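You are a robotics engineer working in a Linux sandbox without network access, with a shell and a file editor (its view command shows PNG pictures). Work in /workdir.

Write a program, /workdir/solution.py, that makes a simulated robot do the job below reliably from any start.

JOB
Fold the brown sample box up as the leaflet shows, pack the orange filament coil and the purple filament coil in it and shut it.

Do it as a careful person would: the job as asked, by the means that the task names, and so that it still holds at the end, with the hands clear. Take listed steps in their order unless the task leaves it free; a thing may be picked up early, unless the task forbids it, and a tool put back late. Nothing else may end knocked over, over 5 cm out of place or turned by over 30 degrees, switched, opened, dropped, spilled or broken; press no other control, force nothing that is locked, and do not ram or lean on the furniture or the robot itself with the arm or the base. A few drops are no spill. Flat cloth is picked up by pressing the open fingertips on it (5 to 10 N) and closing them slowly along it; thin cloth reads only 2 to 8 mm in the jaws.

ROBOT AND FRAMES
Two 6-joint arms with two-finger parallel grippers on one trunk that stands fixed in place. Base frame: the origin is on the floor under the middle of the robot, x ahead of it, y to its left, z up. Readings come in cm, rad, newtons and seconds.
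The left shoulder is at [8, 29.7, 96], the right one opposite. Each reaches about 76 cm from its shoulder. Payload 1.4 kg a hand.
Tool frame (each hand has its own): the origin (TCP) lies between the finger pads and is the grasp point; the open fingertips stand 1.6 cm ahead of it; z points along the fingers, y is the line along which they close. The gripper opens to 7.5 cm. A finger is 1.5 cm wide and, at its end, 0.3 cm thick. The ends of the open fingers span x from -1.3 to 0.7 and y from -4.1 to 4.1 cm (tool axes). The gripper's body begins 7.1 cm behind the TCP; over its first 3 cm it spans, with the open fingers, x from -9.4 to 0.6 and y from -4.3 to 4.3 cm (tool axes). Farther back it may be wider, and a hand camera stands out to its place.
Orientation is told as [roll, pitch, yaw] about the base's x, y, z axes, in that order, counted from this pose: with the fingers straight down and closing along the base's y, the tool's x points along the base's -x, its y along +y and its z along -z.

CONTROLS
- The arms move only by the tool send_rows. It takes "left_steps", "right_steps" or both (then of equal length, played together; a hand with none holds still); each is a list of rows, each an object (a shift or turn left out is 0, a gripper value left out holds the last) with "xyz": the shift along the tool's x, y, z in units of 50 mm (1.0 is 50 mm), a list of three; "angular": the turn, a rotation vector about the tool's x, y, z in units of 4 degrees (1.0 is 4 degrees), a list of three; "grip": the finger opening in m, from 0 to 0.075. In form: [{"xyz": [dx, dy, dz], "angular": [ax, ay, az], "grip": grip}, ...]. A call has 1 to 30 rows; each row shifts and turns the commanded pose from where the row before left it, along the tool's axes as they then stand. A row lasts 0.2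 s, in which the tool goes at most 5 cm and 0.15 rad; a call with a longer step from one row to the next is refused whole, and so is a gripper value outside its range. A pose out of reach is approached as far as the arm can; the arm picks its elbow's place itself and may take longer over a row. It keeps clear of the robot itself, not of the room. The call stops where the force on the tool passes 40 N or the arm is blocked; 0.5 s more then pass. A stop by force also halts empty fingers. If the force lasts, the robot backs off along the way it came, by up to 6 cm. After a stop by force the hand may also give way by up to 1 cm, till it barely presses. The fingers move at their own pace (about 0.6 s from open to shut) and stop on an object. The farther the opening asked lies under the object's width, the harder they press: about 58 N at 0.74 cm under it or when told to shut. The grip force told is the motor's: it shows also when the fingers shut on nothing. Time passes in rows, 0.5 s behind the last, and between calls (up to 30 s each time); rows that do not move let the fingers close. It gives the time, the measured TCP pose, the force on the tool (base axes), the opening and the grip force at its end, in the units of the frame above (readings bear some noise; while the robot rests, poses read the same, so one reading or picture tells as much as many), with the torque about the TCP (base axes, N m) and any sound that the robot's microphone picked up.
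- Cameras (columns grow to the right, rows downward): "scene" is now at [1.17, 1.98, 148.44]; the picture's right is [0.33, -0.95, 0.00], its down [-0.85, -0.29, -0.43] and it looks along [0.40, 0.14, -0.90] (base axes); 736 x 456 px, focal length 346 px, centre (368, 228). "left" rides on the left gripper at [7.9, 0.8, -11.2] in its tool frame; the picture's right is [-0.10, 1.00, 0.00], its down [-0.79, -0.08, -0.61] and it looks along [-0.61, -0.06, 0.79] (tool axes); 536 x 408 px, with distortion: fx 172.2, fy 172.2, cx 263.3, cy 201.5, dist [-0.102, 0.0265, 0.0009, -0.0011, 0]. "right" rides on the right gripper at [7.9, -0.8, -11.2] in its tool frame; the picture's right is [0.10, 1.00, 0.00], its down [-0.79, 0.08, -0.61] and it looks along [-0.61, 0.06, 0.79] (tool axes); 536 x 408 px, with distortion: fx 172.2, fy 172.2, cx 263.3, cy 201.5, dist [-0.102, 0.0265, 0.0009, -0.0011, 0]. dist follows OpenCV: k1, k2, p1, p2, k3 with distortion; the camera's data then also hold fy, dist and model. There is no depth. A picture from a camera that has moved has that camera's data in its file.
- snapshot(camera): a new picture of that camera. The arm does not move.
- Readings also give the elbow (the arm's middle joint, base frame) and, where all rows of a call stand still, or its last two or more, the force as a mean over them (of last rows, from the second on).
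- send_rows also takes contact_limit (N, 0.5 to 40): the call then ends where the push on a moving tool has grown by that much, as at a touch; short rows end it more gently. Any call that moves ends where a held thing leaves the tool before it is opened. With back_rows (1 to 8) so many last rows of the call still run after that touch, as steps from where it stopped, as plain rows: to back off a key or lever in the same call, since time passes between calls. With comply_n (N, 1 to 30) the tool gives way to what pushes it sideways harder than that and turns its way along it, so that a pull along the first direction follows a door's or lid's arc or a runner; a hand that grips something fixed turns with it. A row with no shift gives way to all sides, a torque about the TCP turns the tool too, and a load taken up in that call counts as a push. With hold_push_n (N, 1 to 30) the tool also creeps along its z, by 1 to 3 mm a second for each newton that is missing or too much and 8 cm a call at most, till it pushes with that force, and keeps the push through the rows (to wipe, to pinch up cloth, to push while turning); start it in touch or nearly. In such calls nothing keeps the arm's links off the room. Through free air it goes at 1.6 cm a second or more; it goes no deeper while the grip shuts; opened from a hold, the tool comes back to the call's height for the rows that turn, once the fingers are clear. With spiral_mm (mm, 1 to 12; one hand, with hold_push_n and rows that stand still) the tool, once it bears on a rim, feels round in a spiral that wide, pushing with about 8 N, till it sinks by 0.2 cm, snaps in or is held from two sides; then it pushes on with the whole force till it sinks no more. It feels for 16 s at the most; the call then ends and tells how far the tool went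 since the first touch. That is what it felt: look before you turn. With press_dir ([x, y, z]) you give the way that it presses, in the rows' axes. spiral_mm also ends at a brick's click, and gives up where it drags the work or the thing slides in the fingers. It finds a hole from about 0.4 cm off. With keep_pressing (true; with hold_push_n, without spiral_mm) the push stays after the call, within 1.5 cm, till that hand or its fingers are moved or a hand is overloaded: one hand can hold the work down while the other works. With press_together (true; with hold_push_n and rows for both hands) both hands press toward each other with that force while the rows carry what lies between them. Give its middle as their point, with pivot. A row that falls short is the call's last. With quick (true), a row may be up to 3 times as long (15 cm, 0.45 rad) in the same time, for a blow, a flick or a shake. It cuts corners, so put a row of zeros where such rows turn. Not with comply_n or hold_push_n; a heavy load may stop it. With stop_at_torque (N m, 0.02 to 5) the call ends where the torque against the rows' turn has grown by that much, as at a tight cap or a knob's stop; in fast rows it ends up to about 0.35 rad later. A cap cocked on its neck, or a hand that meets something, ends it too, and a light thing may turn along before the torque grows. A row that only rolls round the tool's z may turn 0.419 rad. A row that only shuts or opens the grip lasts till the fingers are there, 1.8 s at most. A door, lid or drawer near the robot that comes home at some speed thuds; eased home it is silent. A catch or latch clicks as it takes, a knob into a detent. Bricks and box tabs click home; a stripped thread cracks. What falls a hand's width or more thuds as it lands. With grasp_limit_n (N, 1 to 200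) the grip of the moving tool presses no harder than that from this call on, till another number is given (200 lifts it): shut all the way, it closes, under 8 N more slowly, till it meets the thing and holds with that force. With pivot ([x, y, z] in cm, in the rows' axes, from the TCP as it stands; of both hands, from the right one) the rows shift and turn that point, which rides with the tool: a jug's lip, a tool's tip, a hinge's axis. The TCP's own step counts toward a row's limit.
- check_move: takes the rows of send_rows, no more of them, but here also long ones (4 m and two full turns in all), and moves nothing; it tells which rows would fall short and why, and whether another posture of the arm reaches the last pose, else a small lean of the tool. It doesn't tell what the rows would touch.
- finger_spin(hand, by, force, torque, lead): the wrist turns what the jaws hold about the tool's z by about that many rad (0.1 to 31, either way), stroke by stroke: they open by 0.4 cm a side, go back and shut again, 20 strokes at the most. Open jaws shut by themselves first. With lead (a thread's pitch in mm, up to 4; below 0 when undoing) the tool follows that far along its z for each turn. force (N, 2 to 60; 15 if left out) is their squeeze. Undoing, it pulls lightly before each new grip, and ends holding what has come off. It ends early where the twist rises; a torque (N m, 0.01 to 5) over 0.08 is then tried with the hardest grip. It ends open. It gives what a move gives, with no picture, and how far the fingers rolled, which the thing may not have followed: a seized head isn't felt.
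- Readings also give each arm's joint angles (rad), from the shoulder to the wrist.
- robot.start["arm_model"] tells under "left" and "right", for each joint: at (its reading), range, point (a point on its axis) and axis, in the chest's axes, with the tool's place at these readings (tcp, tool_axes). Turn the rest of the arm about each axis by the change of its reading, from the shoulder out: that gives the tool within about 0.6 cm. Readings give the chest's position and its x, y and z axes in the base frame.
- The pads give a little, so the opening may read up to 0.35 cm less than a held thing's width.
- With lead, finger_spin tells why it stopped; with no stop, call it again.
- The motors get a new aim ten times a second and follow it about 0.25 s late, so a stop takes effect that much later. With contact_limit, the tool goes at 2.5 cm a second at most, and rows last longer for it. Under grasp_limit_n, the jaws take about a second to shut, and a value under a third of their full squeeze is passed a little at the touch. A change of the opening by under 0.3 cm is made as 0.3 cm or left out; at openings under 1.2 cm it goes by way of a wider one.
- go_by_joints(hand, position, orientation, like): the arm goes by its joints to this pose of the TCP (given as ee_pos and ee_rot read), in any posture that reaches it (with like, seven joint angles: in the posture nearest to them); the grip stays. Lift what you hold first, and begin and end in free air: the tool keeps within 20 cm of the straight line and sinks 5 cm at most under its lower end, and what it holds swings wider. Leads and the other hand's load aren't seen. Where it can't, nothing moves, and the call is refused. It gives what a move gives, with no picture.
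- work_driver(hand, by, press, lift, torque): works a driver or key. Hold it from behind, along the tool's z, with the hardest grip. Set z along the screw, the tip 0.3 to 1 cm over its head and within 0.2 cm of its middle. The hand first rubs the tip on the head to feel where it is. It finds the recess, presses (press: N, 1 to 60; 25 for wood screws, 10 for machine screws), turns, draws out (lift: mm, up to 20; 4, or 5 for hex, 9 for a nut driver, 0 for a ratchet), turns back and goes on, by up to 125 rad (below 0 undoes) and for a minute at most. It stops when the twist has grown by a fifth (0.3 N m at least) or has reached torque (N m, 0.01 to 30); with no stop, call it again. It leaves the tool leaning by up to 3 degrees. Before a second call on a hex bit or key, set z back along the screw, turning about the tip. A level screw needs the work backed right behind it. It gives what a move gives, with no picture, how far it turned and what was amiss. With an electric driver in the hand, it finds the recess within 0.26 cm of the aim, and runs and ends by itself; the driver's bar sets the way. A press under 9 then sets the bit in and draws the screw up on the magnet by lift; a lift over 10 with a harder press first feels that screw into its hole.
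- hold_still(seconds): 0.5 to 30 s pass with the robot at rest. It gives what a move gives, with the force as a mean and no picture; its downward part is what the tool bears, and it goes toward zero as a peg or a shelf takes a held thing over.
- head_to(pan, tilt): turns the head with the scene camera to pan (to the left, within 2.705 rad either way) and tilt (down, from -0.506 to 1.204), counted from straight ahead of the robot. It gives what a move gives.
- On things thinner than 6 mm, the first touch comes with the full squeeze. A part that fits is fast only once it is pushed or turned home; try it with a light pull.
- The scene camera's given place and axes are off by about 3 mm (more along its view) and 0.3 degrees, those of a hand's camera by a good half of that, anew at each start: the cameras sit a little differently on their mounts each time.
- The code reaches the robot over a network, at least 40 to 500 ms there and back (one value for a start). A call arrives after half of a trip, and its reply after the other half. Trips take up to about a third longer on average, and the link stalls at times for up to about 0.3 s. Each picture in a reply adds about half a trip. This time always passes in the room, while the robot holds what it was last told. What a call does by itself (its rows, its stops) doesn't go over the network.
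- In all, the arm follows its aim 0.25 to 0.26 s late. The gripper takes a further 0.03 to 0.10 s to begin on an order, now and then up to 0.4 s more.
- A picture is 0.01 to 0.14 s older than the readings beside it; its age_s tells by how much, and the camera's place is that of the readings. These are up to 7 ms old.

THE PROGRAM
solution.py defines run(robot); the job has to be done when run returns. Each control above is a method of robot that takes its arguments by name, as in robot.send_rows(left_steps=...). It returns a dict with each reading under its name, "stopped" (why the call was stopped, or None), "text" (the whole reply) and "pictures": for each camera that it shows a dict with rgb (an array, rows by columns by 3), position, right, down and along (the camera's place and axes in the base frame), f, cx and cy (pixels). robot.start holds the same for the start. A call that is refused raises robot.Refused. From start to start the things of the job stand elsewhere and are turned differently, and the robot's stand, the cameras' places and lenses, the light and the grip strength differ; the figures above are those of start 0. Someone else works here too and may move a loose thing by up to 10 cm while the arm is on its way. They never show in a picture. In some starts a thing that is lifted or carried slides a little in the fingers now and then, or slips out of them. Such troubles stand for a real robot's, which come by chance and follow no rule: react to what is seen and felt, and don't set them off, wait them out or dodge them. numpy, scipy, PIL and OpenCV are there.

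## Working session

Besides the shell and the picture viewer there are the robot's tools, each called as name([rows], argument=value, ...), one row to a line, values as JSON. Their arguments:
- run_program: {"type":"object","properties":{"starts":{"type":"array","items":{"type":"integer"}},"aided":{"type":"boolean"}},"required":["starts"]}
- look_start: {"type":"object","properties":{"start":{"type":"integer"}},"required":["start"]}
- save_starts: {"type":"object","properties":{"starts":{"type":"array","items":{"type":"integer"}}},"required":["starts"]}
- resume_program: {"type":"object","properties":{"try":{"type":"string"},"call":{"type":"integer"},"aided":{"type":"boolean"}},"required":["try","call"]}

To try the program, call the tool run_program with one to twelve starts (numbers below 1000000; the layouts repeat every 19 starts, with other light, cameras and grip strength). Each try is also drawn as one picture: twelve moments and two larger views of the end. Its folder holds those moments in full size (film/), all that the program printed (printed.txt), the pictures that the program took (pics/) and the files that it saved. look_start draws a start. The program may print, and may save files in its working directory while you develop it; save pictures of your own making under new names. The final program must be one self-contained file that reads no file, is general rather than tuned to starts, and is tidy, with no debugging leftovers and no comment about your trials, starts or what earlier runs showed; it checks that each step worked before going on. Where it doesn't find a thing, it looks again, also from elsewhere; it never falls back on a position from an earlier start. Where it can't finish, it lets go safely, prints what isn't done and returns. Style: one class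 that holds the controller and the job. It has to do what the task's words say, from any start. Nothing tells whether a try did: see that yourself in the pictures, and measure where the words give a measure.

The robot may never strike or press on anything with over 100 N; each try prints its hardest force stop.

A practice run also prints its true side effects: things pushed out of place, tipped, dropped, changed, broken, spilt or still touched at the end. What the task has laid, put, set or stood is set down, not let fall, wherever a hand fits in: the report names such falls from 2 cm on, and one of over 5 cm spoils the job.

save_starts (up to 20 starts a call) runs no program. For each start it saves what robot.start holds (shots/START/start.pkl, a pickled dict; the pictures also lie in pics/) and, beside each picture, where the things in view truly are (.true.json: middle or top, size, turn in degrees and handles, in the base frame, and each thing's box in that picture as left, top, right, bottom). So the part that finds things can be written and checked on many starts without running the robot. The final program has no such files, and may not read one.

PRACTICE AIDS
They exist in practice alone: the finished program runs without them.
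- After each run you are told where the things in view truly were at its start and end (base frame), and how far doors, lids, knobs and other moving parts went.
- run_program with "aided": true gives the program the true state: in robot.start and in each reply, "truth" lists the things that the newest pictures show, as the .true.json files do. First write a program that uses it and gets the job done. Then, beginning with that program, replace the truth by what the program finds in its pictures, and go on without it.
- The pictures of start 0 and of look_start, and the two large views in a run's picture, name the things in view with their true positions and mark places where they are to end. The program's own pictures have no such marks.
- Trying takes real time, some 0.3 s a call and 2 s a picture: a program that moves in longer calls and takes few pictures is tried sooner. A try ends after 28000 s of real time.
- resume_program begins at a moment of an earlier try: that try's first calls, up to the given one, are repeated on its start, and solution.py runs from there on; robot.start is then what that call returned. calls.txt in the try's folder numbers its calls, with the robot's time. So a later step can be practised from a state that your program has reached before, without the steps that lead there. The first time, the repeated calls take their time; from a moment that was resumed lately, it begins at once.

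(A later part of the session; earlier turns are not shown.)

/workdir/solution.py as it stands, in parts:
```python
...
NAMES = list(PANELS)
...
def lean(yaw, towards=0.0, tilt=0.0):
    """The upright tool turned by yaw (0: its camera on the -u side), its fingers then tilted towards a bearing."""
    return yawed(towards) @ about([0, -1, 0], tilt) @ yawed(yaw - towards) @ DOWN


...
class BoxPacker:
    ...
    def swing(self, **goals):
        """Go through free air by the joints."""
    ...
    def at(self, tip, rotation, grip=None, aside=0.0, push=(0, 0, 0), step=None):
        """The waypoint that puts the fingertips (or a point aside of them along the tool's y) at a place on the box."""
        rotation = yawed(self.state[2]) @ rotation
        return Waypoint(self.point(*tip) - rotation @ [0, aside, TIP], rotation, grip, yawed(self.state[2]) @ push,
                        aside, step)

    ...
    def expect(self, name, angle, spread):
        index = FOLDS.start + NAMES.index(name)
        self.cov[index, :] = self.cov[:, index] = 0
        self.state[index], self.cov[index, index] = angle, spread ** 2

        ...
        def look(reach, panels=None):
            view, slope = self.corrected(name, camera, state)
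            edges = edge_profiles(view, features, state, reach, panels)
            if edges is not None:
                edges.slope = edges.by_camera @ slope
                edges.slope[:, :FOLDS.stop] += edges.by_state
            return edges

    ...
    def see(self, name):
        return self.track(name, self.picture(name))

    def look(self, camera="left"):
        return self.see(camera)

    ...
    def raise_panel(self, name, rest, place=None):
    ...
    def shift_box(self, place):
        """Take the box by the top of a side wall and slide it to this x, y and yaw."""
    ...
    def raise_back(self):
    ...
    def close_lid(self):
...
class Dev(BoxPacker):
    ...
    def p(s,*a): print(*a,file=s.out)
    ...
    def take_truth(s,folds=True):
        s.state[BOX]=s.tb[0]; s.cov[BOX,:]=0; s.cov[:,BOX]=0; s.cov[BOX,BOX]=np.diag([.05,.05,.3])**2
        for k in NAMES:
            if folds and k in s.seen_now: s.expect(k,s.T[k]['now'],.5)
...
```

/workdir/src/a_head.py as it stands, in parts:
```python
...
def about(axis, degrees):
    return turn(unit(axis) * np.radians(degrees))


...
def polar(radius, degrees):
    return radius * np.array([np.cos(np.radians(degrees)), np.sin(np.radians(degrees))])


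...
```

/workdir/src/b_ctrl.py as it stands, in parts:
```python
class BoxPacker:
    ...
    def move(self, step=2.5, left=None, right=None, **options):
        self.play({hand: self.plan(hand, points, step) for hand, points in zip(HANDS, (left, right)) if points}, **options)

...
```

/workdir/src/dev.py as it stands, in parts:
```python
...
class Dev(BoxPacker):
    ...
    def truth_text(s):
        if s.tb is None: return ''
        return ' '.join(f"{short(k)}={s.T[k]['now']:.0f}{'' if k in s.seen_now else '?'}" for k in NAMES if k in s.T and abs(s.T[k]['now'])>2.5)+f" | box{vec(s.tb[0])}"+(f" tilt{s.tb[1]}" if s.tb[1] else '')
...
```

```bash
cd /workdir && python3 tr.py 044_start13 60 130 ts
```

```text
#61 L(-6.5,3.0,0.3) d(0.1,0.1,0) F(-2,-1,4) g7.5
TEXT stopped in row 22 (left hand): the held thing left the tool; CMD=MEAS
#63 L(-7.3,3.0,0.3) d(0.9,-0.3,-0.8) F(-5,1,20) g5.0 Sn=15 box(44.1,17.2,2.2)
#64 L(-6.7,3.0,5.5) d(-0.3,0.1,-0.6) F(4,-2,-2) g7.5  box(43.3,17.5,1.6)
#67 L(-6.3,3.0,0.3) d(0.1,-0.1,0) F(-1,-2,5) g7.5
TEXT stopped in row 22 (left hand): the held thing left the tool; CMD=MEAS
#69 L(-7.3,3.0,0.3) d(0.6,-0.3,-0.6) F(-4,1,19) g4.9 Sn=63
#70 L(-6.7,3.0,5.5) d(-0.3,0.1,-0.6) F(4,-2,-1) g7.5 Sn=31 box(42.8,17.7,0.7)
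#73 L(-7.5,3.0,3.5) d(-0.5,-0.2,0.1) F(-6,0,5) g0.2 Sn=90 box(42.1,17.4,0.7)
#74 L(-6.2,3.0,3.2) d(-0.4,-0.2,0) F(-6,2,5) g0.2 Sn=112 EnF=-17
#76 L(-5.4,3.0,6.6) d(-0.2,-0.1,0.1) F(-1,-1,-2) g7.4 top=48 Sn=62 EnF=-5
#77 see l 0.63 err(0.1,0.1,-0.1) EnF:0/-5
#78 L(-4.7,3.0,9.0) d(0,-0.1,0.1) F(0,-1,-2) g7.4
#79 L(-12.5,4.1,10.0) d(0.4,0.1,0.1) F(4,-1,1) g0.0
#81 R(2.7,-5.8,9.8) d(-0.1,0.6,0.3) F(-8,-5,-1) g0.0
#83 R(3.0,-4.0,0.3) d(-0.3,0,-0.1) F(2,2,5) g0.0
#84 R(3.0,-4.0,0.3) d(-0.5,-0.2,-0.3) F(1,1,9) g0.0
#85 L(-4.0,4.0,3.1) d(-0.1,-0.1,0.4) F(-10,-1,5) g0.0 inner=52 Sn=138 EnF=-8 EnB=-7
#86 L(-3.2,4.0,1.2) d(-0.5,0,1.1) F(-3,-1,25) g0.0 Sn=152 EnF=-44 EnB=-44
#88 L(-9.2,4.0,10.0) d(-0.1,-0.3,0.2) F(0,0,-3) g0.0 Sn=90 EnF=-40 EnB=-40
#89 R(3.0,-31.0,14.0) d(0,0,-0.6) F(7,1,-1) g0.0
#90 see l 0.63 err(0.1,0.0,-0.3) EnF:0/-40 EnB:0/-40
#91 L(10.5,2.9,8.8) d(-0.5,0.2,0.3) F(-10,4,-2) g7.5
#92 L(6.7,3.0,4.0) d(-0.1,0.1,0) F(1,0,2) g7.5
#94 L(6.5,3.0,0.3) d(0.7,-0.1,0.1) F(1,0,2) g7.5
TEXT stopped in row 8 (left hand): the force on the tool passed its limit at 40 N (the readings are from after the stop); CMD=MEAS
#95 L(7.5,2.9,0.2) d(0,0,0) F(0,0,2) g5.6
#96 L(10.5,2.9,10.4) d(-0.5,0.3,-1.0) F(1,1,-2) g7.4  box(41.4,17.5,0)
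#99 L(6.5,3.0,0.3) d(0.5,-0.2,0.1) F(0,1,2) g7.4
TEXT stopped in row 21 (left hand): the held thing left the tool; CMD=MEAS
TEXT stopped in row 4 (left hand): the arm was blocked (hand on something outside); CMD=MEAS
#101 L(6.3,2.8,-0.2) d(0,0,0) F(0,0,1) g5.0 Sf=13 box(40.5,17.5,-0.5)
#102 L(8.5,2.8,10.8) d(-0.3,0.1,-0.7) F(0,0,-3) g7.5  box(39.5,17.6,-1.1)
#105 L(6.4,3.0,0.3) d(0.4,-0.2,0.1) F(1,0,3) g7.5
#106 L(7.3,3.0,0.3) d(-1.1,-0.7,-0.7) F(2,0,18) g5.0 Sf=62
#107 L(6.7,3.0,5.5) d(0.5,-0.1,0.1) F(-8,1,1) g7.5 Sf=27 box(39.1,17.7,-1.4)
#109 L(7.5,3.0,3.5) d(-0.1,0,-0.9) F(6,-1,1) g0.3 Sf=86 box(38.6,18.2,-2.0)
#110 L(6.2,3.0,3.2) d(-1.3,0.2,-0.7) F(4,-1,1) g0.3 Sf=106 EfF=-9 box(37.2,18.3,-1.1)
#112 L(5.4,3.0,6.6) d(-0.5,0.2,-0.4) F(-1,1,-3) g7.5 Sf=58 EfF=0 box(39.6,17.6,-0.9)
#114 L(4.0,3.0,0.4) d(-0.9,-0.2,-0.7) F(6,0,13) g3.2 Sf=120
TEXT stopped in row 2 (left hand): the arm was blocked (hand on something outside); CMD=MEAS
#115 L(5.0,2.9,1.1) d(0,0,0) F(1,1,2) g3.2 top=45 Sf=115 box(39.0,17.5,-1.1)
#116 L(5.0,2.9,10.6) d(-0.4,0.2,-0.5) F(0,1,-3) g7.5 Sf=64 box(36.9,17.9,-1.4)
#119 L(4.7,3.0,9.0) d(0.3,0,-0.1) F(-7,0,1) g7.5
#120 L(12.2,4.1,10.0) d(-0.5,0.4,0) F(-8,1,-1) g0.0
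#122 R(-3.2,-5.6,10.0) d(-0.2,0.1,0.1) F(-5,-6,0) g0.0
#124 R(-3.0,-4.0,0.3) d(-0.5,-0.9,-0.9) F(0,-1,5) g0.0  box(36.0,17.8,-0.6) tilt42
#125 R(-3.0,-4.0,0.3) d(-3.1,-4.3,-3.9) F(-1,0,4) g0.0 top=40 inner=48 Sf=56 box(32.5,15.2,11.0) tilt46
#126 L(3.9,4.0,3.1) d(-3.6,0.3,-1.0) F(6,0,-2) g0.0  box(32.3,14.9,11.4) tilt46
#127 L(3.1,4.0,1.2) d(-3.6,0.8,-1.1) F(2,1,14) g0.0  box(31.7,14.3,15.3) tilt46
#129 L(9.1,4.0,10.0) d(0,-0.1,-0.1) F(0,0,-3) g0.0  box(31.7,14.2,15.1) tilt46
TEXT heard: thud, thud
#130 R(-3.0,-31.0,14.0) d(0.1,-0.1,-0.1) F(5,2,-1) g0.0  box(28.4,-42.5,3.0) tilt4
```

```bash
cd /workdir && ls -d runs/039*; tail -8 runs/039*/calls.txt | cut -c1-160; python3 tr.py 039 150 200 t; cat exp_039.py
```

```text
runs/039_start31
169 419.8 s send_rows
170 421.2 s send_rows
171 422.3 s send_rows
172 423.5 s send_rows
173 425.2 s hold_still
174 426.9 s send_rows
175 428.2 s send_rows
176 430.2 s send_rows
#150 R(0,-8.5,3.7) d(-0.2,-0.2,-0.4) F(-1,-5,-3) g0.2 front=87 top=47 EnF=95 EfF=104
#152 R(0,-11.3,6.1) d(-0.3,-0.2,-0.4) F(-1,0,-4) g7.5 front=45 top=52 EnF=82 EfF=83
#153 L(1.0,4.0,10.0) d(0.4,-0.1,0) F(0,-1,-2) g0.0
#154 L(0.2,8.2,10.0) d(-0.3,0.3,-0.1) F(-5,1,0) g7.5
#155 see l 0.68 err(0.0,0.0,-0.5) front:25/45
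#156 L(0,8.2,6.2) d(0.1,0.4,-0.1) F(0,1,10) g7.4 Sf=81
#157 L(0,7.3,5.7) d(0,2.6,-0.5) F(-2,5,19) g6.2 front=42 Sn=90 EnF=86 EnB=64 Sf=91 EfF=88 EfB=63 box(39.0,9.5,-0.2) tilt2
#158 L(0,7.2,5.6) d(0,2.7,-0.5) F(-2,4,23) g6.2  box(39.0,9.5,-0.2) tilt2
front=42 front=0 box(39.0,9.5,-0.2) tilt2
#159 R(0,-8.9,6.5) d(-0.1,0.1,0.2) F(-1,-2,-2) g7.5 front=48 inner=39 back=3 box(39.0,9.5,-0.2) tilt3
#160 R(0,-7.5,7.2) d(-0.1,0.3,0.5) F(1,-3,-4) g7.5 front=71 EnF=89 box(39.0,9.5,-0.2) tilt4
#161 R(0,-5.6,7.2) d(-0.1,0.2,0.3) F(-1,-5,-2) g7.5 front=90 box(39.0,9.5,-0.2) tilt4
#162 R(0,-6.7,5.9) d(-0.3,0.4,0.6) F(-5,-5,3) g4.2  box(39.0,9.5,-0.4) tilt5
#163 R(0,-6.7,5.2) d(-0.7,-0.5,-1.2) F(-4,-3,3) g3.5 front=84 top=67 inner=63 back=0 box(39.0,9.5,-0.5) tilt1
#164 R(0,-6.7,4.5) d(-0.9,-0.6,-1.2) F(-4,-2,5) g3.2 top=62 inner=78 EnB=61 EfB=60
#165 R(0,-6.7,3.8) d(-1.5,-1.5,-2.6) F(-4,-3,2) g3.2 front=89 top=75 inner=94
#166 R(0,-6.7,3.0) d(-1.7,-1.3,-2.6) F(-5,-4,4) g3.2  box(39.0,9.5,-0.5) tilt1
#167 R(0,-7.0,2.5) d(-1.4,-0.8,-2.4) F(4,6,12) g2.6
#168 R(0,-7.3,2.1) d(-1.4,-0.3,-2.0) F(3,5,11) g2.2
#169 R(0,-7.6,1.7) d(-1.3,-0.1,-1.6) F(1,5,12) g1.8 inner=97
TEXT stopped in row 1 (right hand): the held thing left the tool; CMD=MEAS
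TEXT heard: click, click
#171 R(0,-7.8,1.4) d(-1.3,-0.2,-1.3) F(1,6,14) g1.0 top=80 inner=100
#172 R(0,-7.9,1.2) d(-1.3,-0.2,-1.3) F(1,5,19) g0.9
front=90 front=0
#174 R(0,-7.5,2.3) d(-0.9,-0.6,-0.9) F(1,0,-3) g3.0 front=90 box(39.0,9.4,-0.5) tilt2
#175 R(0,-7.5,9.0) d(-0.2,-0.1,-0.5) F(1,1,-3) g3.0  box(39.0,9.4,-0.4) tilt2
#176 L(0,7.0,10.0) d(0,-0.1,0) F(0,0,-2) g5.9 EnB=66 EfB=70 box(39.3,7.5,1.4)
RESUME=('033_start31',148)
def experiment(d):
    s=d; U=0
    def straddle(outer, span, grip=None, push=(0, 0), step=None, pitch=-10):
        gap = np.hypot(*span)
        point = s.at((U, *outer), lean(0, 90, np.degrees(np.arctan2(span[1], span[0])))@about([0,1,0],pitch),
                        gap if grip is None else grip, -gap / 2, (0, *push), step)
        return point._replace(aside=0.0)
    def two(outer,inner,push): return straddle(outer,np.subtract(inner,outer),None,push,0.4)
    def ears(v,w,gap,press=0,step=None): return s.at((0,v,w),lean(-90,-90,22),gap,0,(0,-0.05*press,-press),step)
    def wall(a,r=4.4): return np.array([-8.15,.15])+polar(r,180-a)+polar(.15,270-a)
    s.move(right=[straddle((-17, 1.3), polar(0.3, 55))])
    s.move(right=[straddle(outer, polar(gap, 55), None, (push, 0), 0.8) for outer, gap, push in (((-12.6, 1.5), 0.3, 1), ((-11.5, 2.5), 0.3, 2), ((-10.0, 3.4), 0.3, 2), ((-8.6, 3.6), 0.3, 4))])
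    s.now=s.robot.hold_still(seconds=1)
    s.move(right=[straddle((-13.5, 3), polar(0.3, 55)),straddle((-13.5, 3), polar(7.5, 55))])
    s.leave_floor('left')
    s.swing(left=ears(8.3,10,7.5)); s.see('left')
    s.move(left=[ears(8.3,7.2,7.5),ears(8.3,6.2,7.5,0,.5),ears(8.2,6.2,7.5,6,.5)])
    s.move(left=[ears(7.7,6.0,6.8,10,.2),ears(7.3,5.7,6.3,14,.2)],sliding=True)
    s.move(left=[ears(7.2,5.6,6.2,18,.2)],sliding=True); s.p(s.truth_text())
    for a,roll,push in ((50,55,1),(70,52,3),(90,45,4)):
        s.move(right=[straddle(wall(a), polar(7.5, roll), None, polar(push,90-a), 0.6)]); s.tips('w','right')
    if s.T['back']['now']>15: return
    for o,i,push in (((-8.3,4.5),(-5.2,7.3),(4,0)),((-8.3,4.4),(-5.2,6.0),(2,-6)),((-8.3,4.0),(-5.2,5.0),(1,-10)),((-8.3,3.6),(-5.2,4.0),(0,-12)),
                     ((-8.3,3.0),(-5.2,3.0),(0,-12)),((-8.3,2.5),(-5.6,2.5),(0,-14)),((-8.3,2.1),(-6.2,2.1),(0,-14)),((-8.3,1.7),(-6.8,1.7),(0,-14)),((-8.3,1.4),(-7.3,1.4),(0,-14))):
        s.move(right=[two(o,i,push)], sliding=True); s.tips('f','right')
    s.move(right=[straddle((-8.35, 1.2), (1, 0), 0, (0, -18))]*3, sliding=True, grasp_limit_n=12)
    s.now=s.robot.hold_still(seconds=1); s.p(s.truth_text())
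    s.move(right=[straddle((-9.0, 2.3), (3, 0))], grasp_limit_n=200)
    s.move(right=[straddle((-9.0, 9), (3, 0))])
    s.move(left=[ears(7,5.7,5.8),ears(7,10,5.8)])
```

```bash
cd /workdir && cp exp.py exp_044.py && cat > exp.py <<'E'
RESUME=('039_start31',176)
def experiment(d):
    d.use_truth=True
    for k in NAMES:
        if k in d.T: d.expect(k,d.T[k]['now'],1.5)
    d.take_truth()
    d.swing(right=d.at((0,-22,14),lean(0),0))
    d.swing(left=d.at((0,16,14),lean(0),7.5)); d.look()
    d.raise_panel('flap',98)
    d.raise_panel(('wing',-1),92)
    d.raise_panel(('wing',1),92)
    d.p('WINGS DONE',d.n)
    d.shift_box((38,9,0)); d.look()
    d.p('SHIFTED',d.n)
    d.raise_back()
    d.p('BACK RAISED',d.n)
    d.take_truth()
    d.close_lid()
    d.now=d.robot.hold_still(seconds=3); d.see('scene')
E
./build.sh; cat build.sh; python3 -c "import ast;ast.parse(open('solution.py').read())"
```

```text
#!/bin/sh
cd /workdir; cat src/a_head.py src/b_ctrl.py src/c_job.py src/dev.py exp.py > solution.py; python3 -m py_compile solution.py
```

resume_program(try="039_start31", call=176, aided=true)

```text
start 31: the program ran to its end; ended at 704 s after 114 calls; force stops 0; side effects: none; picture: runs/045_start31/film.png
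truly, at the start (base frame, cm): brown sample box middle [36.4, 14.1, 74.2], turned -5.0 degrees; orange filament coil middle [32.3, -21.4, 74.8], turned 78.0 degrees; brown sample box inside top [36.4, 14.3, 74.3], turned -5.0 degrees; purple filament coil middle [61.8, -16.3, 74.8], turned -154.0 degrees; brown sample box left side middle [25.9, 15.0, 74.2], turned to -0.0 degrees (shut 90.0, open 0.0); brown sample box left front ear middle [25.0, 4.3, 74.2], turned to 0.0 degrees (shut 90.0, open 0.0); brown sample box front wall middle [35.5, 3.1, 74.2], turned to 0.0 degrees (shut 90.0, open 0.0); brown sample box left back ear middle [26.8, 25.7, 74.2], turned to -0.0 degrees (shut 90.0, open 0.0); brown sample box back wall middle [37.3, 25.2, 74.2], turned to -0.1 degrees (shut 90.0, open 0.0); brown sample box wall top middle [35.2, -0.1, 74.2], turned to -0.0 degrees (shut 90.0, open 0.0); brown sample box right side middle [46.9, 13.3, 74.2], turned to -0.0 degrees (shut 90.0, open 0.0); brown sample box inner wall middle [35.0, -3.3, 74.2], turned to -0.0 degrees (shut 90.0, open 0.0); brown sample box right front ear middle [46.0, 2.5, 74.2], turned to 0.0 degrees (shut 90.0, open 0.0); brown sample box right back ear middle [47.8, 24.0, 74.2], turned to -0.0 degrees (shut 90.0, open 0.0); brown sample box lid middle [38.2, 35.7, 74.2], turned to 0.0 degrees (shut 90.0, open 0.0); brown sample box left lid wing middle [28.8, 36.8, 74.2], turned to -0.0 degrees (shut 90.0, open 0.0)
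truly, at the end (base frame, cm): brown sample box middle [39.1, 4.2, 74.1], turned 2.0 degrees; orange filament coil middle [32.3, -21.4, 74.8], turned 78.0 degrees; brown sample box inside top [39.1, 4.4, 74.3], turned 2.0 degrees; purple filament coil middle [61.8, -16.3, 74.8], turned -154.0 degrees; brown sample box lid middle [38.8, 15.1, 86.1], turned to 50.4 degrees (shut 90.0, open 0.0); brown sample box wall top middle [39.3, -3.6, 80.0], turned to 83.7 degrees (shut 90.0, open 0.0); brown sample box left lid wing middle [31.9, 12.7, 86.1], turned to 95.4 degrees (shut 90.0, open 0.0); brown sample box lid flap middle [38.9, 11.7, 92.8], turned to 100.2 degrees (shut 90.0, open 0.0); brown sample box right lid wing middle [45.8, 13.0, 86.1], turned to 96.4 degrees (shut 90.0, open 0.0); brown sample box front wall middle [39.3, -4.0, 77.1], turned to 89.5 degrees (shut 90.0, open 0.0); brown sample box inner wall middle [39.3, -3.2, 77.2], turned to 95.6 degrees (shut 90.0, open 0.0); brown sample box left front ear middle [34.6, -3.7, 77.1], turned to 89.6 degrees (shut 90.0, open 0.0); brown sample box back wall middle [38.9, 14.3, 76.3], turned to 48.1 degrees (shut 90.0, open 0.0); brown sample box left back ear middle [34.1, 12.1, 77.1], turned to 86.1 degrees (shut 90.0, open 0.0); brown sample box right back ear middle [43.7, 12.4, 77.1], turned to 86.1 degrees (shut 90.0, open 0.0); brown sample box left side middle [31.4, 4.0, 77.1], turned to 88.9 degrees (shut 90.0, open 0.0)
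truly, parts that move: brown sample box left side turns from 90 (shut) to 0 (open) degrees: -0 at the start, -0 to 91.5 on the way, 88.9 at the end; brown sample box left front ear turns from 90 (shut) to 0 (open) degrees: 0 at the start, 0 to 96.3 on the way, 89.6 at the end; brown sample box front wall turns from 90 (shut) to 0 (open) degrees: 0 at the start, 0 to 90.4 on the way, 89.5 at the end; brown sample box left back ear turns from 90 (shut) to 0 (open) degrees: -0 at the start, -0 to 90.1 on the way, 86.1 at the end; brown sample box back wall turns from 90 (shut) to 0 (open) degrees: -0.1 at the start, -0.4 to 90.4 on the way, 48.1 at the end; brown sample box wall top turns from 90 (shut) to 0 (open) degrees: -0 at the start, -0 to 83.7 on the way, 83.7 at the end; brown sample box right side turns from 90 (shut) to 0 (open) degrees: -0 at the start, -0 to 91.6 on the way, 88.9 at the end; brown sample box inner wall turns from 90 (shut) to 0 (open) degrees: -0 at the start, -0 to 105.9 on the way, 95.6 at the end
```

```bash
cd /workdir; python3 tr.py 045_start31 176 400 ts | cut -c1-170
```

```text
#177 R(0.1,-22.0,14.0) d(-0.3,-0.4,-0.4) F(6,2,1) g0.0 front=90 top=80 inner=99 Sn=91 EnF=90 EnB=66 Sf=91 EfF=90 EfB=70 box(39.3,7.5,1.4)
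#178 L(0.1,15.9,14.0) d(-0.4,0.1,-0.1) F(-7,1,-0) g7.5
#180 L(0,32.0,8.9) d(0.1,-0.1,-0.2) F(0,0,3) g7.5
#181 L(0,28.3,4.0) d(-0.5,-0.1,-0.4) F(1,0,2) g7.5
#183 L(0,27.9,0.3) d(0.1,0,0.1) F(0,1,6) g6.9
#184 L(0,29.0,0.3) d(0.1,-0.3,-0.2) F(-3,2,21) g4.4 flap=48
#185 L(0,28.3,5.5) d(-0.4,0.1,-0.1) F(-5,-2,1) g7.5 flap=19
#187 L(0,27.9,0.3) d(0.2,-0.1,0.1) F(1,1,6) g6.6
#188 L(0,29.0,0.3) d(0.3,-0.5,-0.3) F(-4,2,21) g4.2 flap=70
#189 L(0,28.3,5.5) d(-0.4,0.2,-0.1) F(-6,-2,1) g7.5 flap=32
#191 L(0,29.1,2.8) d(-0.9,-0.4,-1.0) F(4,2,-3) g0.2 flap=85 lid=3 box(38.6,6.9,0.7)
#192 L(0,27.5,2.0) d(-0.3,-1.0,-0.9) F(-4,2,4) g0.2 flap=123 box(38.5,4.9,-1.0)
#194 L(0,25.8,6.3) d(-0.2,-0.2,-0.3) F(0,1,-2) g7.5 flap=69 lid=0 box(39.4,7.8,1.7)
#196 L(0,24.4,0.4) d(-0.2,-0.6,-0.3) F(-5,2,26) g4.2 flap=124
#197 L(0,25.4,0.4) d(-0.1,0.1,0.2) F(-2,-4,25) g2.1 flap=172
#199 L(0,24.4,6.4) d(0,-0.2,-0.1) F(0,-1,-3) g7.5 flap=99 box(39.8,9.6,1.8)
#201 L(0,26.3,9.0) d(-0.2,0,-0.3) F(-2,0,-2) g7.5
#202 L(-10.0,23.0,8.9) d(-0.1,-0.2,-0.2) F(3,2,0) g7.5
#203 L(-6.2,23.0,4.0) d(-1.1,-0.2,-0.6) F(1,1,2) g7.5
#205 L(-5.9,23.0,0.3) d(-0.3,-0.3,0.1) F(-3,-1,12) g6.9
#206 L(-6.9,23.0,0.3) d(0.5,-0.4,-0.5) F(-6,-2,21) g4.6 Wn=49
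#207 L(-6.3,23.0,5.5) d(-0.5,0,-0.2) F(3,1,0) g7.5 Wn=20
#208 see l 0.58 err(0.0,-0.2,-0.4) Wn:13/20
#209 L(-5.9,23.0,0.3) d(-0.4,0,0.1) F(-2,0,10) g6.6
#210 L(-6.9,23.0,0.3) d(0.3,-0.1,-0.5) F(-5,-1,22) g4.1 Wn=72
#211 L(-6.3,23.0,5.5) d(-0.5,-0.1,-0.2) F(3,0,0) g7.5 Wn=34 box(39.2,9.9,3.5)
#213 L(-7.1,23.0,2.7) d(-0.9,-0.4,-0.6) F(-4,-2,2) g0.2 Wn=91 box(38.4,9.4,3.2)
#214 L(-5.4,23.0,2.0) d(0.6,-0.4,-0.7) F(-5,-1,4) g0.2 Wn=129 box(39.9,9.5,2.8)
#216 L(-3.7,23.0,6.3) d(0,-0.1,0) F(-1,-1,-2) g7.5 Wn=72 box(37.5,9.7,3.2)
#218 L(-2.0,23.0,0.4) d(0,-0.2,-0.5) F(-6,-2,27) g4.4 Wn=119
#219 L(-3.3,23.0,0.6) d(-0.3,-0.3,-0.2) F(3,1,24) g2.3 Wn=170
#221 L(-2.0,23.0,6.5) d(-0.2,0,0.1) F(0,1,-2) g7.5 Wn=96
#223 L(-4.2,23.0,9.0) d(-0.3,0,0) F(3,1,-1) g7.5
#224 L(10.0,23.0,8.9) d(-0.5,-0.1,-0.1) F(-7,0,1) g7.5
#225 L(6.2,23.0,4.0) d(-0.5,0,-0.4) F(1,-1,2) g7.5
#227 L(5.8,23.0,0.3) d(0.2,0,0.1) F(0,0,4) g6.9
#228 L(6.9,23.0,0.3) d(-1.1,-0.1,-0.6) F(-2,0,22) g4.5 Wf=50
#229 L(6.3,23.0,5.5) d(0.4,-0.3,-0.2) F(-5,-1,1) g7.5 Wf=20
#230 see l 0.48 err(0.0,0.0,0.4) Wf:15/20
#231 L(5.8,23.0,0.3) d(0.1,-0.2,0.1) F(1,0,4) g6.6
#232 L(6.9,23.0,0.3) d(-1.2,-0.2,-0.7) F(-1,0,23) g4.1 Wf=72
#233 L(6.3,23.0,5.5) d(0.3,-0.4,-0.2) F(-5,-1,0) g7.5 Wf=33
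#235 L(7.0,23.0,2.7) d(-0.9,-0.3,-1.1) F(6,1,-2) g0.2 Wf=84 box(36.1,9.8,2.1) tilt2
#236 L(5.4,23.0,2.0) d(-1.8,-0.2,-1.3) F(0,0,5) g0.2 Wf=126 box(35.0,9.6,3.9)
#238 L(3.7,23.0,6.3) d(-0.3,0,-0.2) F(0,0,-3) g7.5 Wf=71 box(38.4,9.4,2.4)
#240 L(2.1,23.0,0.4) d(-1.2,0,-0.4) F(3,2,16) g4.4 Wf=123
#241 L(3.3,23.0,0.6) d(-0.6,0,-0.3) F(-1,0,22) g2.4 Wf=172
#243 L(2.1,23.0,6.5) d(0.2,0.2,0) F(-1,-1,-3) g7.5 Wf=96
#245 L(4.2,23.0,9.0) d(0.1,0.3,0) F(-7,-1,0) g7.5
WINGS DONE 245
#246 L(-7.5,1.5,9.0) d(0.3,-0.2,-0.2) F(5,-4,-1) g4.0
#248 L(-7.7,1.5,4.2) d(0.2,0,0) F(2,0,1) g0.2  box(38.7,9.4,2.4) tilt1
#249 L(-7.6,1.5,4.2) d(0.2,-0.1,0) F(4,-4,0) g0.2  box(38.3,9.0,-0.4) tilt1
#250 L(-8.5,1.5,9.0) d(0.3,-0.1,0.1) F(0,1,-3) g4.0
SHIFTED 252
#253 L(-0.2,27.8,9.0) d(-0.1,0.2,-0.2) F(6,1,1) g4.5
#255 R(0.7,-4.3,9.8) d(-0.1,-0.2,-0.8) F(6,4,-1) g0.0
#257 R(1.0,-2.5,0.3) d(0,0,-0.2) F(-1,-1,8) g0.0  box(38.2,8.3,0)
#258 R(1.0,-2.5,0.3) d(-0.1,-0.2,-0.3) F(1,2,10) g0.0
#259 L(0,28.8,3.1) d(-0.1,-0.5,-0.2) F(-2,-2,4) g0.2
#260 L(0,17.8,19.2) d(0.1,-1.5,-1.8) F(-3,4,-5) g0.2 Sn=88 flap=69 lid=60
#262 L(0,25.5,24.3) d(0,0.2,0) F(-5,-2,-2) g4.5 flap=86
#263 see l 0.51 err(0.1,0.6,-0.4) back:14/0 flap:104/86 lid:0/60
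#264 L(0,27.1,2.0) d(-0.6,-0.5,-0.4) F(2,3,-2) g0.0 lid=22
#265 L(0,5.9,16.0) d(-0.1,0,-0.2) F(4,4,1) g0.0 EfB=134 lid=89 Wn=104 Wf=105
#267 L(0,31.1,16.2) d(0,-0.3,-0.1) F(0,0,-3) g0.0 EnB=82 EfB=82 lid=45 back=10
#268 R(1.0,-29.5,14.0) d(-0.3,-0.2,-0.5) F(0,0,-3) g0.0 Wn=96 Wf=96
#269 see r 0.48 err(0.1,0.7,-0.4) back:48/10 lid:6/45 flap:105/86 EnB:67/82 EfB:71/82
BACK RAISED 269
#270 R(0,-13.0,9.0) d(0,0,-0.4) F(-6,-2,0) g0.0
#272 R(0,-8.7,3.5) d(0.4,0.1,-0.1) F(-5,-3,1) g0.0
#273 L(0,12.0,3.0) d(-0.4,0.8,-0.9) F(3,6,-3) g0.0 back=20 box(38.6,7.4,-0.2)
#274 L(0,10.3,4.0) d(0.3,1.7,-1.1) F(3,15,-2) g2.9 lid=42 back=30 box(39.1,6.0,-1.3) tilt7
#275 L(0,8.9,4.6) d(-0.3,-0.7,0.1) F(4,5,-3) g5.5 EnB=90 EfB=90 lid=48 back=90 box(38.8,7.2,-0.2) tilt13
#276 L(0,7.8,7.5) d(-0.2,-0.6,-0.3) F(-4,-4,4) g5.8 back=87 box(38.9,7.7,-0.7) tilt15
#277 L(0,7.2,7.3) d(-0.3,-0.2,-0.2) F(3,9,0) g5.8 back=90 box(38.8,7.7,-0.4) tilt14
#278 L(0,6.8,6.9) d(-0.1,0.9,-1.4) F(4,11,0) g5.8  box(39.0,6.6,-0.4) tilt7
#279 L(0,6.4,6.5) d(0.2,1.9,-2.0) F(4,11,2) g5.4  box(39.2,6.2,-1.1)
#280 L(0,6.1,5.9) d(0.2,2.4,-1.0) F(0,11,5) g5.4
#281 L(0,6.0,5.4) d(0.1,2.5,0) F(-3,12,17) g5.0
#282 R(0,-5.5,9.0) d(0.3,0,-0.3) F(-6,-4,0) g0.0 flap=133 lid=37 box(38.6,3.7,-2.1)
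#283 R(0,-5.5,6.1) d(1.0,-0.6,0.2) F(0,-6,5) g0.0 lid=54 back=84 box(38.9,3.4,0)
#284 R(0,-5.5,6.1) d(-1.0,-3.4,-4.1) F(0,-1,12) g0.0 top=83 flap=124 lid=60
#286 L(0,12.0,13.0) d(-0.1,-0.1,-0.4) F(0,-2,-3) g7.5 inner=96 Wf=100 box(38.8,3.1,2.0)
#287 R(0,-5.5,8.0) d(-0.5,-0.4,-1.0) F(-1,0,-4) g0.0 EnB=86 flap=100 lid=50 Wf=96 box(39.1,4.2,1.5)
#288 R(0,-14.0,14.0) d(0,-0.3,-0.3) F(5,1,0) g0.0 EfB=86 back=48
#290 see s 0.35 err(-0.9,4.1,-1.2) back:10/48 lid:45/50 flap:86/100
```

View /workdir/runs/045_start31/film.png

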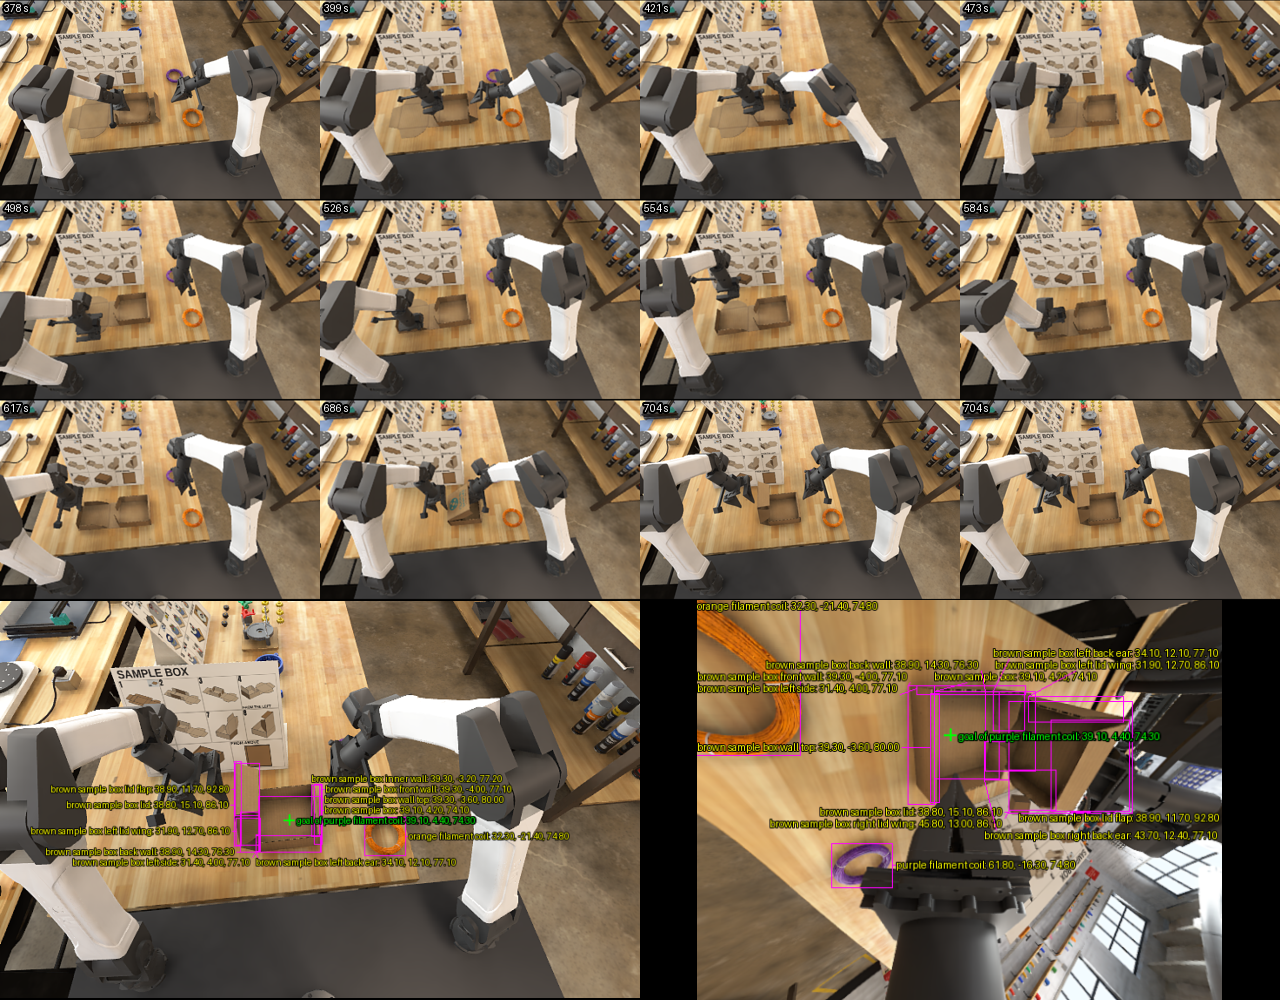

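```bash
cd /workdir && tail -3 runs/045_start31/calls.txt; cat > exp.py <<'E'
RESUME=('045_start31',290)
def experiment(d):
    s=d; d.use_truth=True
    for k in NAMES:
        if k in d.T: d.expect(k,d.T[k]['now'],1.5)
    d.take_truth()
    def on_lid(back,lid,r,roll,force,dip,off=0.0,step=0.6):
        v,w=np.array([8.15,.15])+polar(5.82,back)+polar(r,back+lid)+polar(.15+off,back+lid-90)
        return s.at((0,v,w),lean(0,-90,roll)@about([0,1,0],-10),0,0.0,(0,*(-polar(force,dip))),step)
    block=lean(0,90,30)@about([0,1,0],-10)
    s.swing(right=s.at((0,-13,9),block,0)); s.look('right')
    s.move(right=[s.at((0,-10.5,4.3),block),s.at((0,-8.5,4.3),block,step=0.7)])
    s.move(left=[on_lid(48,50,7,55,0,0,6,2.5),on_lid(48,50,4.5,55,0,0,2,2.5),on_lid(48,50,4.5,55,0,0,0)])
    for back,lid,roll,force,dip in ((56,52,55,2,10),(68,53,52,4,15),(80,54,48,5,20),(90,55,45,6,25),(90,62,42,6,35),(90,70,40,7,45),(90,78,36,8,52),(90,85,33,9,58),(90,92,30,11,62),(90,92,30,16,68)):
        s.move(left=[on_lid(back,lid,4.5,roll,force,dip)],right=[s.at((0,-8.4,4.3),block,push=(0,0.6*force*np.cos(np.radians(dip)),0))])
    s.p('PUSHED',s.n)
    s.move(right=[s.at((0,-11,5),block),s.at((0,-11,10),block),s.at((0,-5.5,10),block)])
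    s.move(right=[s.at((0,-5.5,6.1),block,step=0.6)])
    for f in (6,12): s.move(right=[s.at((0,-5.5,6.1),block,push=(0,0,-f))])
    s.now=s.robot.hold_still(seconds=3)
    s.move(left=[on_lid(90,90,4.5,30,0,0,0)]); s.move(left=[on_lid(90,90,3,30,0,0,6,2)])
    s.move(right=[s.at((0,-5.5,6.1),block)])
    s.move(right=[s.at((0,-5.5,7),block,step=0.5)])
    s.move(right=[s.at((0,-5.5,9),block,step=0.5)])
    s.move(right=[s.at((0,-14,14),block)])
    s.now=s.robot.hold_still(seconds=3); s.see('scene'); s.p(s.truth_text())
E
./build.sh
```

```text
288 699.8 s send_rows
289 703.5 s hold_still
290 703.6 s snapshot
```

resume_program(try="045_start31", call=290, aided=true)

```text
start 31: the program ran to its end; ended at 746 s after 27 calls; force stops 0; side effects: none; picture: runs/046_start31/film.png
truly, at the start (base frame, cm): brown sample box middle [36.4, 14.1, 74.2], turned -5.0 degrees; orange filament coil middle [32.3, -21.4, 74.8], turned 78.0 degrees; brown sample box inside top [36.4, 14.3, 74.3], turned -5.0 degrees; purple filament coil middle [61.8, -16.3, 74.8], turned -154.0 degrees; brown sample box left side middle [25.9, 15.0, 74.2], turned to -0.0 degrees (shut 90.0, open 0.0); brown sample box left front ear middle [25.0, 4.3, 74.2], turned to 0.0 degrees (shut 90.0, open 0.0); brown sample box front wall middle [35.5, 3.1, 74.2], turned to 0.0 degrees (shut 90.0, open 0.0); brown sample box left back ear middle [26.8, 25.7, 74.2], turned to -0.0 degrees (shut 90.0, open 0.0); brown sample box back wall middle [37.3, 25.2, 74.2], turned to -0.1 degrees (shut 90.0, open 0.0); brown sample box wall top middle [35.2, -0.1, 74.2], turned to -0.0 degrees (shut 90.0, open 0.0); brown sample box right side middle [46.9, 13.3, 74.2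], turned to -0.0 degrees (shut 90.0, open 0.0); brown sample box inner wall middle [35.0, -3.3, 74.2], turned to -0.0 degrees (shut 90.0, open 0.0); brown sample box right front ear middle [46.0, 2.5, 74.2], turned to 0.0 degrees (shut 90.0, open 0.0); brown sample box right back ear middle [47.8, 24.0, 74.2], turned to -0.0 degrees (shut 90.0, open 0.0); brown sample box lid middle [38.2, 35.7, 74.2], turned to 0.0 degrees (shut 90.0, open 0.0); brown sample box left lid wing middle [28.8, 36.8, 74.2], turned to -0.0 degrees (shut 90.0, open 0.0)
truly, at the end (base frame, cm): brown sample box middle [38.6, 5.9, 74.1], turned 6.0 degrees; orange filament coil middle [32.3, -21.4, 74.8], turned 78.0 degrees; brown sample box inside top [38.5, 6.1, 74.3], turned 6.0 degrees; purple filament coil middle [61.8, -16.3, 74.8], turned -154.0 degrees; brown sample box lid middle [38.2, 9.3, 85.1], turned to 55.8 degrees (shut 90.0, open 0.0); brown sample box lid flap middle [38.9, 2.3, 88.2], turned to 98.9 degrees (shut 90.0, open 0.0); brown sample box right lid wing middle [45.3, 8.2, 83.7], turned to 95.8 degrees (shut 90.0, open 0.0); brown sample box left lid wing middle [31.4, 6.8, 83.7], turned to 95.2 degrees (shut 90.0, open 0.0); brown sample box back wall middle [37.7, 14.5, 77.0], turned to 81.7 degrees (shut 90.0, open 0.0); brown sample box right back ear middle [42.5, 14.2, 77.1], turned to 89.1 degrees (shut 90.0, open 0.0); brown sample box left back ear middle [33.1, 13.3, 77.1], turned to 89.1 degrees (shut 90.0, open 0.0); brown sample box wall top middle [39.3, -1.9, 80.0], turned to 89.5 degrees (shut 90.0, open 0.0); brown sample box right side middle [46.2, 6.7, 77.1], turned to 89.7 degrees (shut 90.0, open 0.0); brown sample box left side middle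 [30.9, 5.1, 77.1], turned to 89.7 degrees (shut 90.0, open 0.0); brown sample box front wall middle [39.4, -2.2, 77.1], turned to 89.5 degrees (shut 90.0, open 0.0); brown sample box inner wall middle [39.3, -1.5, 77.1], turned to 89.8 degrees (shut 90.0, open 0.0)
truly, parts that move: brown sample box left side turns from 90 (shut) to 0 (open) degrees: -0 at the start, -0 to 91.3 on the way, 89.7 at the end; brown sample box left front ear turns from 90 (shut) to 0 (open) degrees: 0 at the start, 0 to 0 on the way, 0 at the end; brown sample box front wall turns from 90 (shut) to 0 (open) degrees: 0 at the start, 0 to 90.4 on the way, 89.5 at the end; brown sample box left back ear turns from 90 (shut) to 0 (open) degrees: -0 at the start, -0 to 134.5 on the way, 89.1 at the end; brown sample box back wall turns from 90 (shut) to 0 (open) degrees: -0.1 at the start, -0.4 to 90.6 on the way, 81.7 at the end; brown sample box wall top turns from 90 (shut) to 0 (open) degrees: -0 at the start, -0 to 89.5 on the way, 89.5 at the end; brown sample box right side turns from 90 (shut) to 0 (open) degrees: -0 at the start, -0 to 91.3 on the way, 89.7 at the end; brown sample box inner wall turns from 90 (shut) to 0 (open) degrees: -0 at the start, -0 to 98.8 on the way, 89.8 at the end
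```

```bash
cd /workdir; python3 tr.py 046_start31 290 400 ts | cut -c1-200
```

```text
#291 R(-0.1,-13.0,9.0) d(-0.1,-0.2,-0.5) F(5,2,-1) g0.0 front=90 top=84 inner=96 back=48 lid=50 flap=100 Sn=89 Wn=95 EnF=90 EnB=86 Sf=89 Wf=96 EfF=90 EfB=86 box(39.1,4.2,1.4)
#293 R(0,-8.5,4.3) d(0.3,0,0) F(-5,-3,2) g0.0
#294 L(0,11.6,9.0) d(0,-0.1,-0.3) F(2,3,1) g0.0
#295 L(0,10.2,9.3) d(-0.4,-0.6,-0.2) F(4,3,-3) g0.0 R(0,-8.4,4.3) d(0.4,0.4,0.2) F(-4,-3,3) g0.0 back=63 lid=56 box(39.0,4.7,2.5)
#296 L(0,8.1,9.5) d(-0.7,-0.8,-0.2) F(5,3,-2) g0.0 R(0,-8.4,4.3) d(0.4,0.7,0.3) F(-5,-5,2) g0.0 back=80 EnB=89 EfB=89 box(38.8,5.1,4.0)
#297 L(0,6.1,9.2) d(-0.8,-1.1,-0.2) F(0,1,-3) g0.0 R(0,-8.4,4.3) d(0.6,1.2,0.5) F(-3,-3,2) g0.0 back=86 lid=66 box(38.8,5.5,6.0)
#298 L(0,4.5,8.7) d(-0.7,-1.4,0.2) F(-4,2,1) g0.0 R(0,-8.4,4.3) d(0.7,1.3,0.7) F(-4,-3,2) g0.0 back=90 lid=70
#299 L(0,4.2,8.2) d(-0.8,-1.1,-0.1) F(-5,2,1) g0.0 R(0,-8.4,4.3) d(0.7,1.5,0.8) F(-5,-3,1) g0.0 lid=78
#300 L(0,4.0,7.7) d(-1.0,-0.8,-0.6) F(-5,3,2) g0.0 R(0,-8.4,4.3) d(0.8,1.5,0.8) F(-5,-4,1) g0.0 lid=88 box(38.6,5.9,6.0)
#301 L(0,3.8,7.1) d(-1.0,-0.8,-0.6) F(-5,2,3) g0.0 R(0,-8.4,4.3) d(0.7,1.5,0.8) F(-5,-2,1) g0.0 EnB=92 EfB=92
#302 L(0,3.7,6.5) d(-0.9,-0.8,-0.5) F(-5,1,6) g0.0 R(0,-8.4,4.3) d(0.7,1.5,0.8) F(-2,-3,1) g0.0 lid=92
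#303 L(0,3.6,6.0) d(-1.0,-0.8,-0.1) F(-5,4,10) g0.0 R(0,-8.4,4.3) d(0.7,1.5,0.8) F(-5,-3,1) g0.0
#304 L(0,3.6,6.0) d(-1.0,-0.7,-0.2) F(2,4,17) g0.0 R(0,-8.4,4.3) d(0.8,1.6,0.9) F(-3,-3,1) g0.0
PUSHED 304
#305 R(0,-5.5,10.0) d(0.1,0.1,-0.2) F(-5,-3,1) g0.0
#306 R(0,-5.5,6.1) d(0.1,0.1,-0.2) F(1,-1,3) g0.0
#307 R(0,-5.5,6.1) d(0,-0.1,-0.5) F(1,0,9) g0.0
#308 R(0,-5.5,6.1) d(-0.1,-0.3,-0.7) F(4,2,13) g0.0
#310 L(0,3.6,6.1) d(-0.5,-0.9,0.1) F(-2,0,-2) g0.0 top=87 inner=92
#311 L(0,5.1,12.1) d(-0.3,-0.4,-0.2) F(-1,-1,-3) g0.0
#312 R(0,-5.5,6.1) d(0.2,0,-0.2) F(-1,0,-1) g0.0 top=90
#313 R(0,-5.5,7.0) d(-0.4,-0.1,-0.5) F(0,0,-3) g0.0
#314 R(0,-5.5,9.0) d(-0.6,-0.2,-0.7) F(0,0,-4) g0.0 back=82 lid=56 EnB=89 EfB=89
#315 R(0,-14.0,14.0) d(0.1,-0.4,-0.4) F(2,1,-1) g0.0
#317 see s 0.31 err(0.5,-1.7,-4.6) top:84/90 inner:96/90 back:48/82 lid:50/56
front=90 front=0
```

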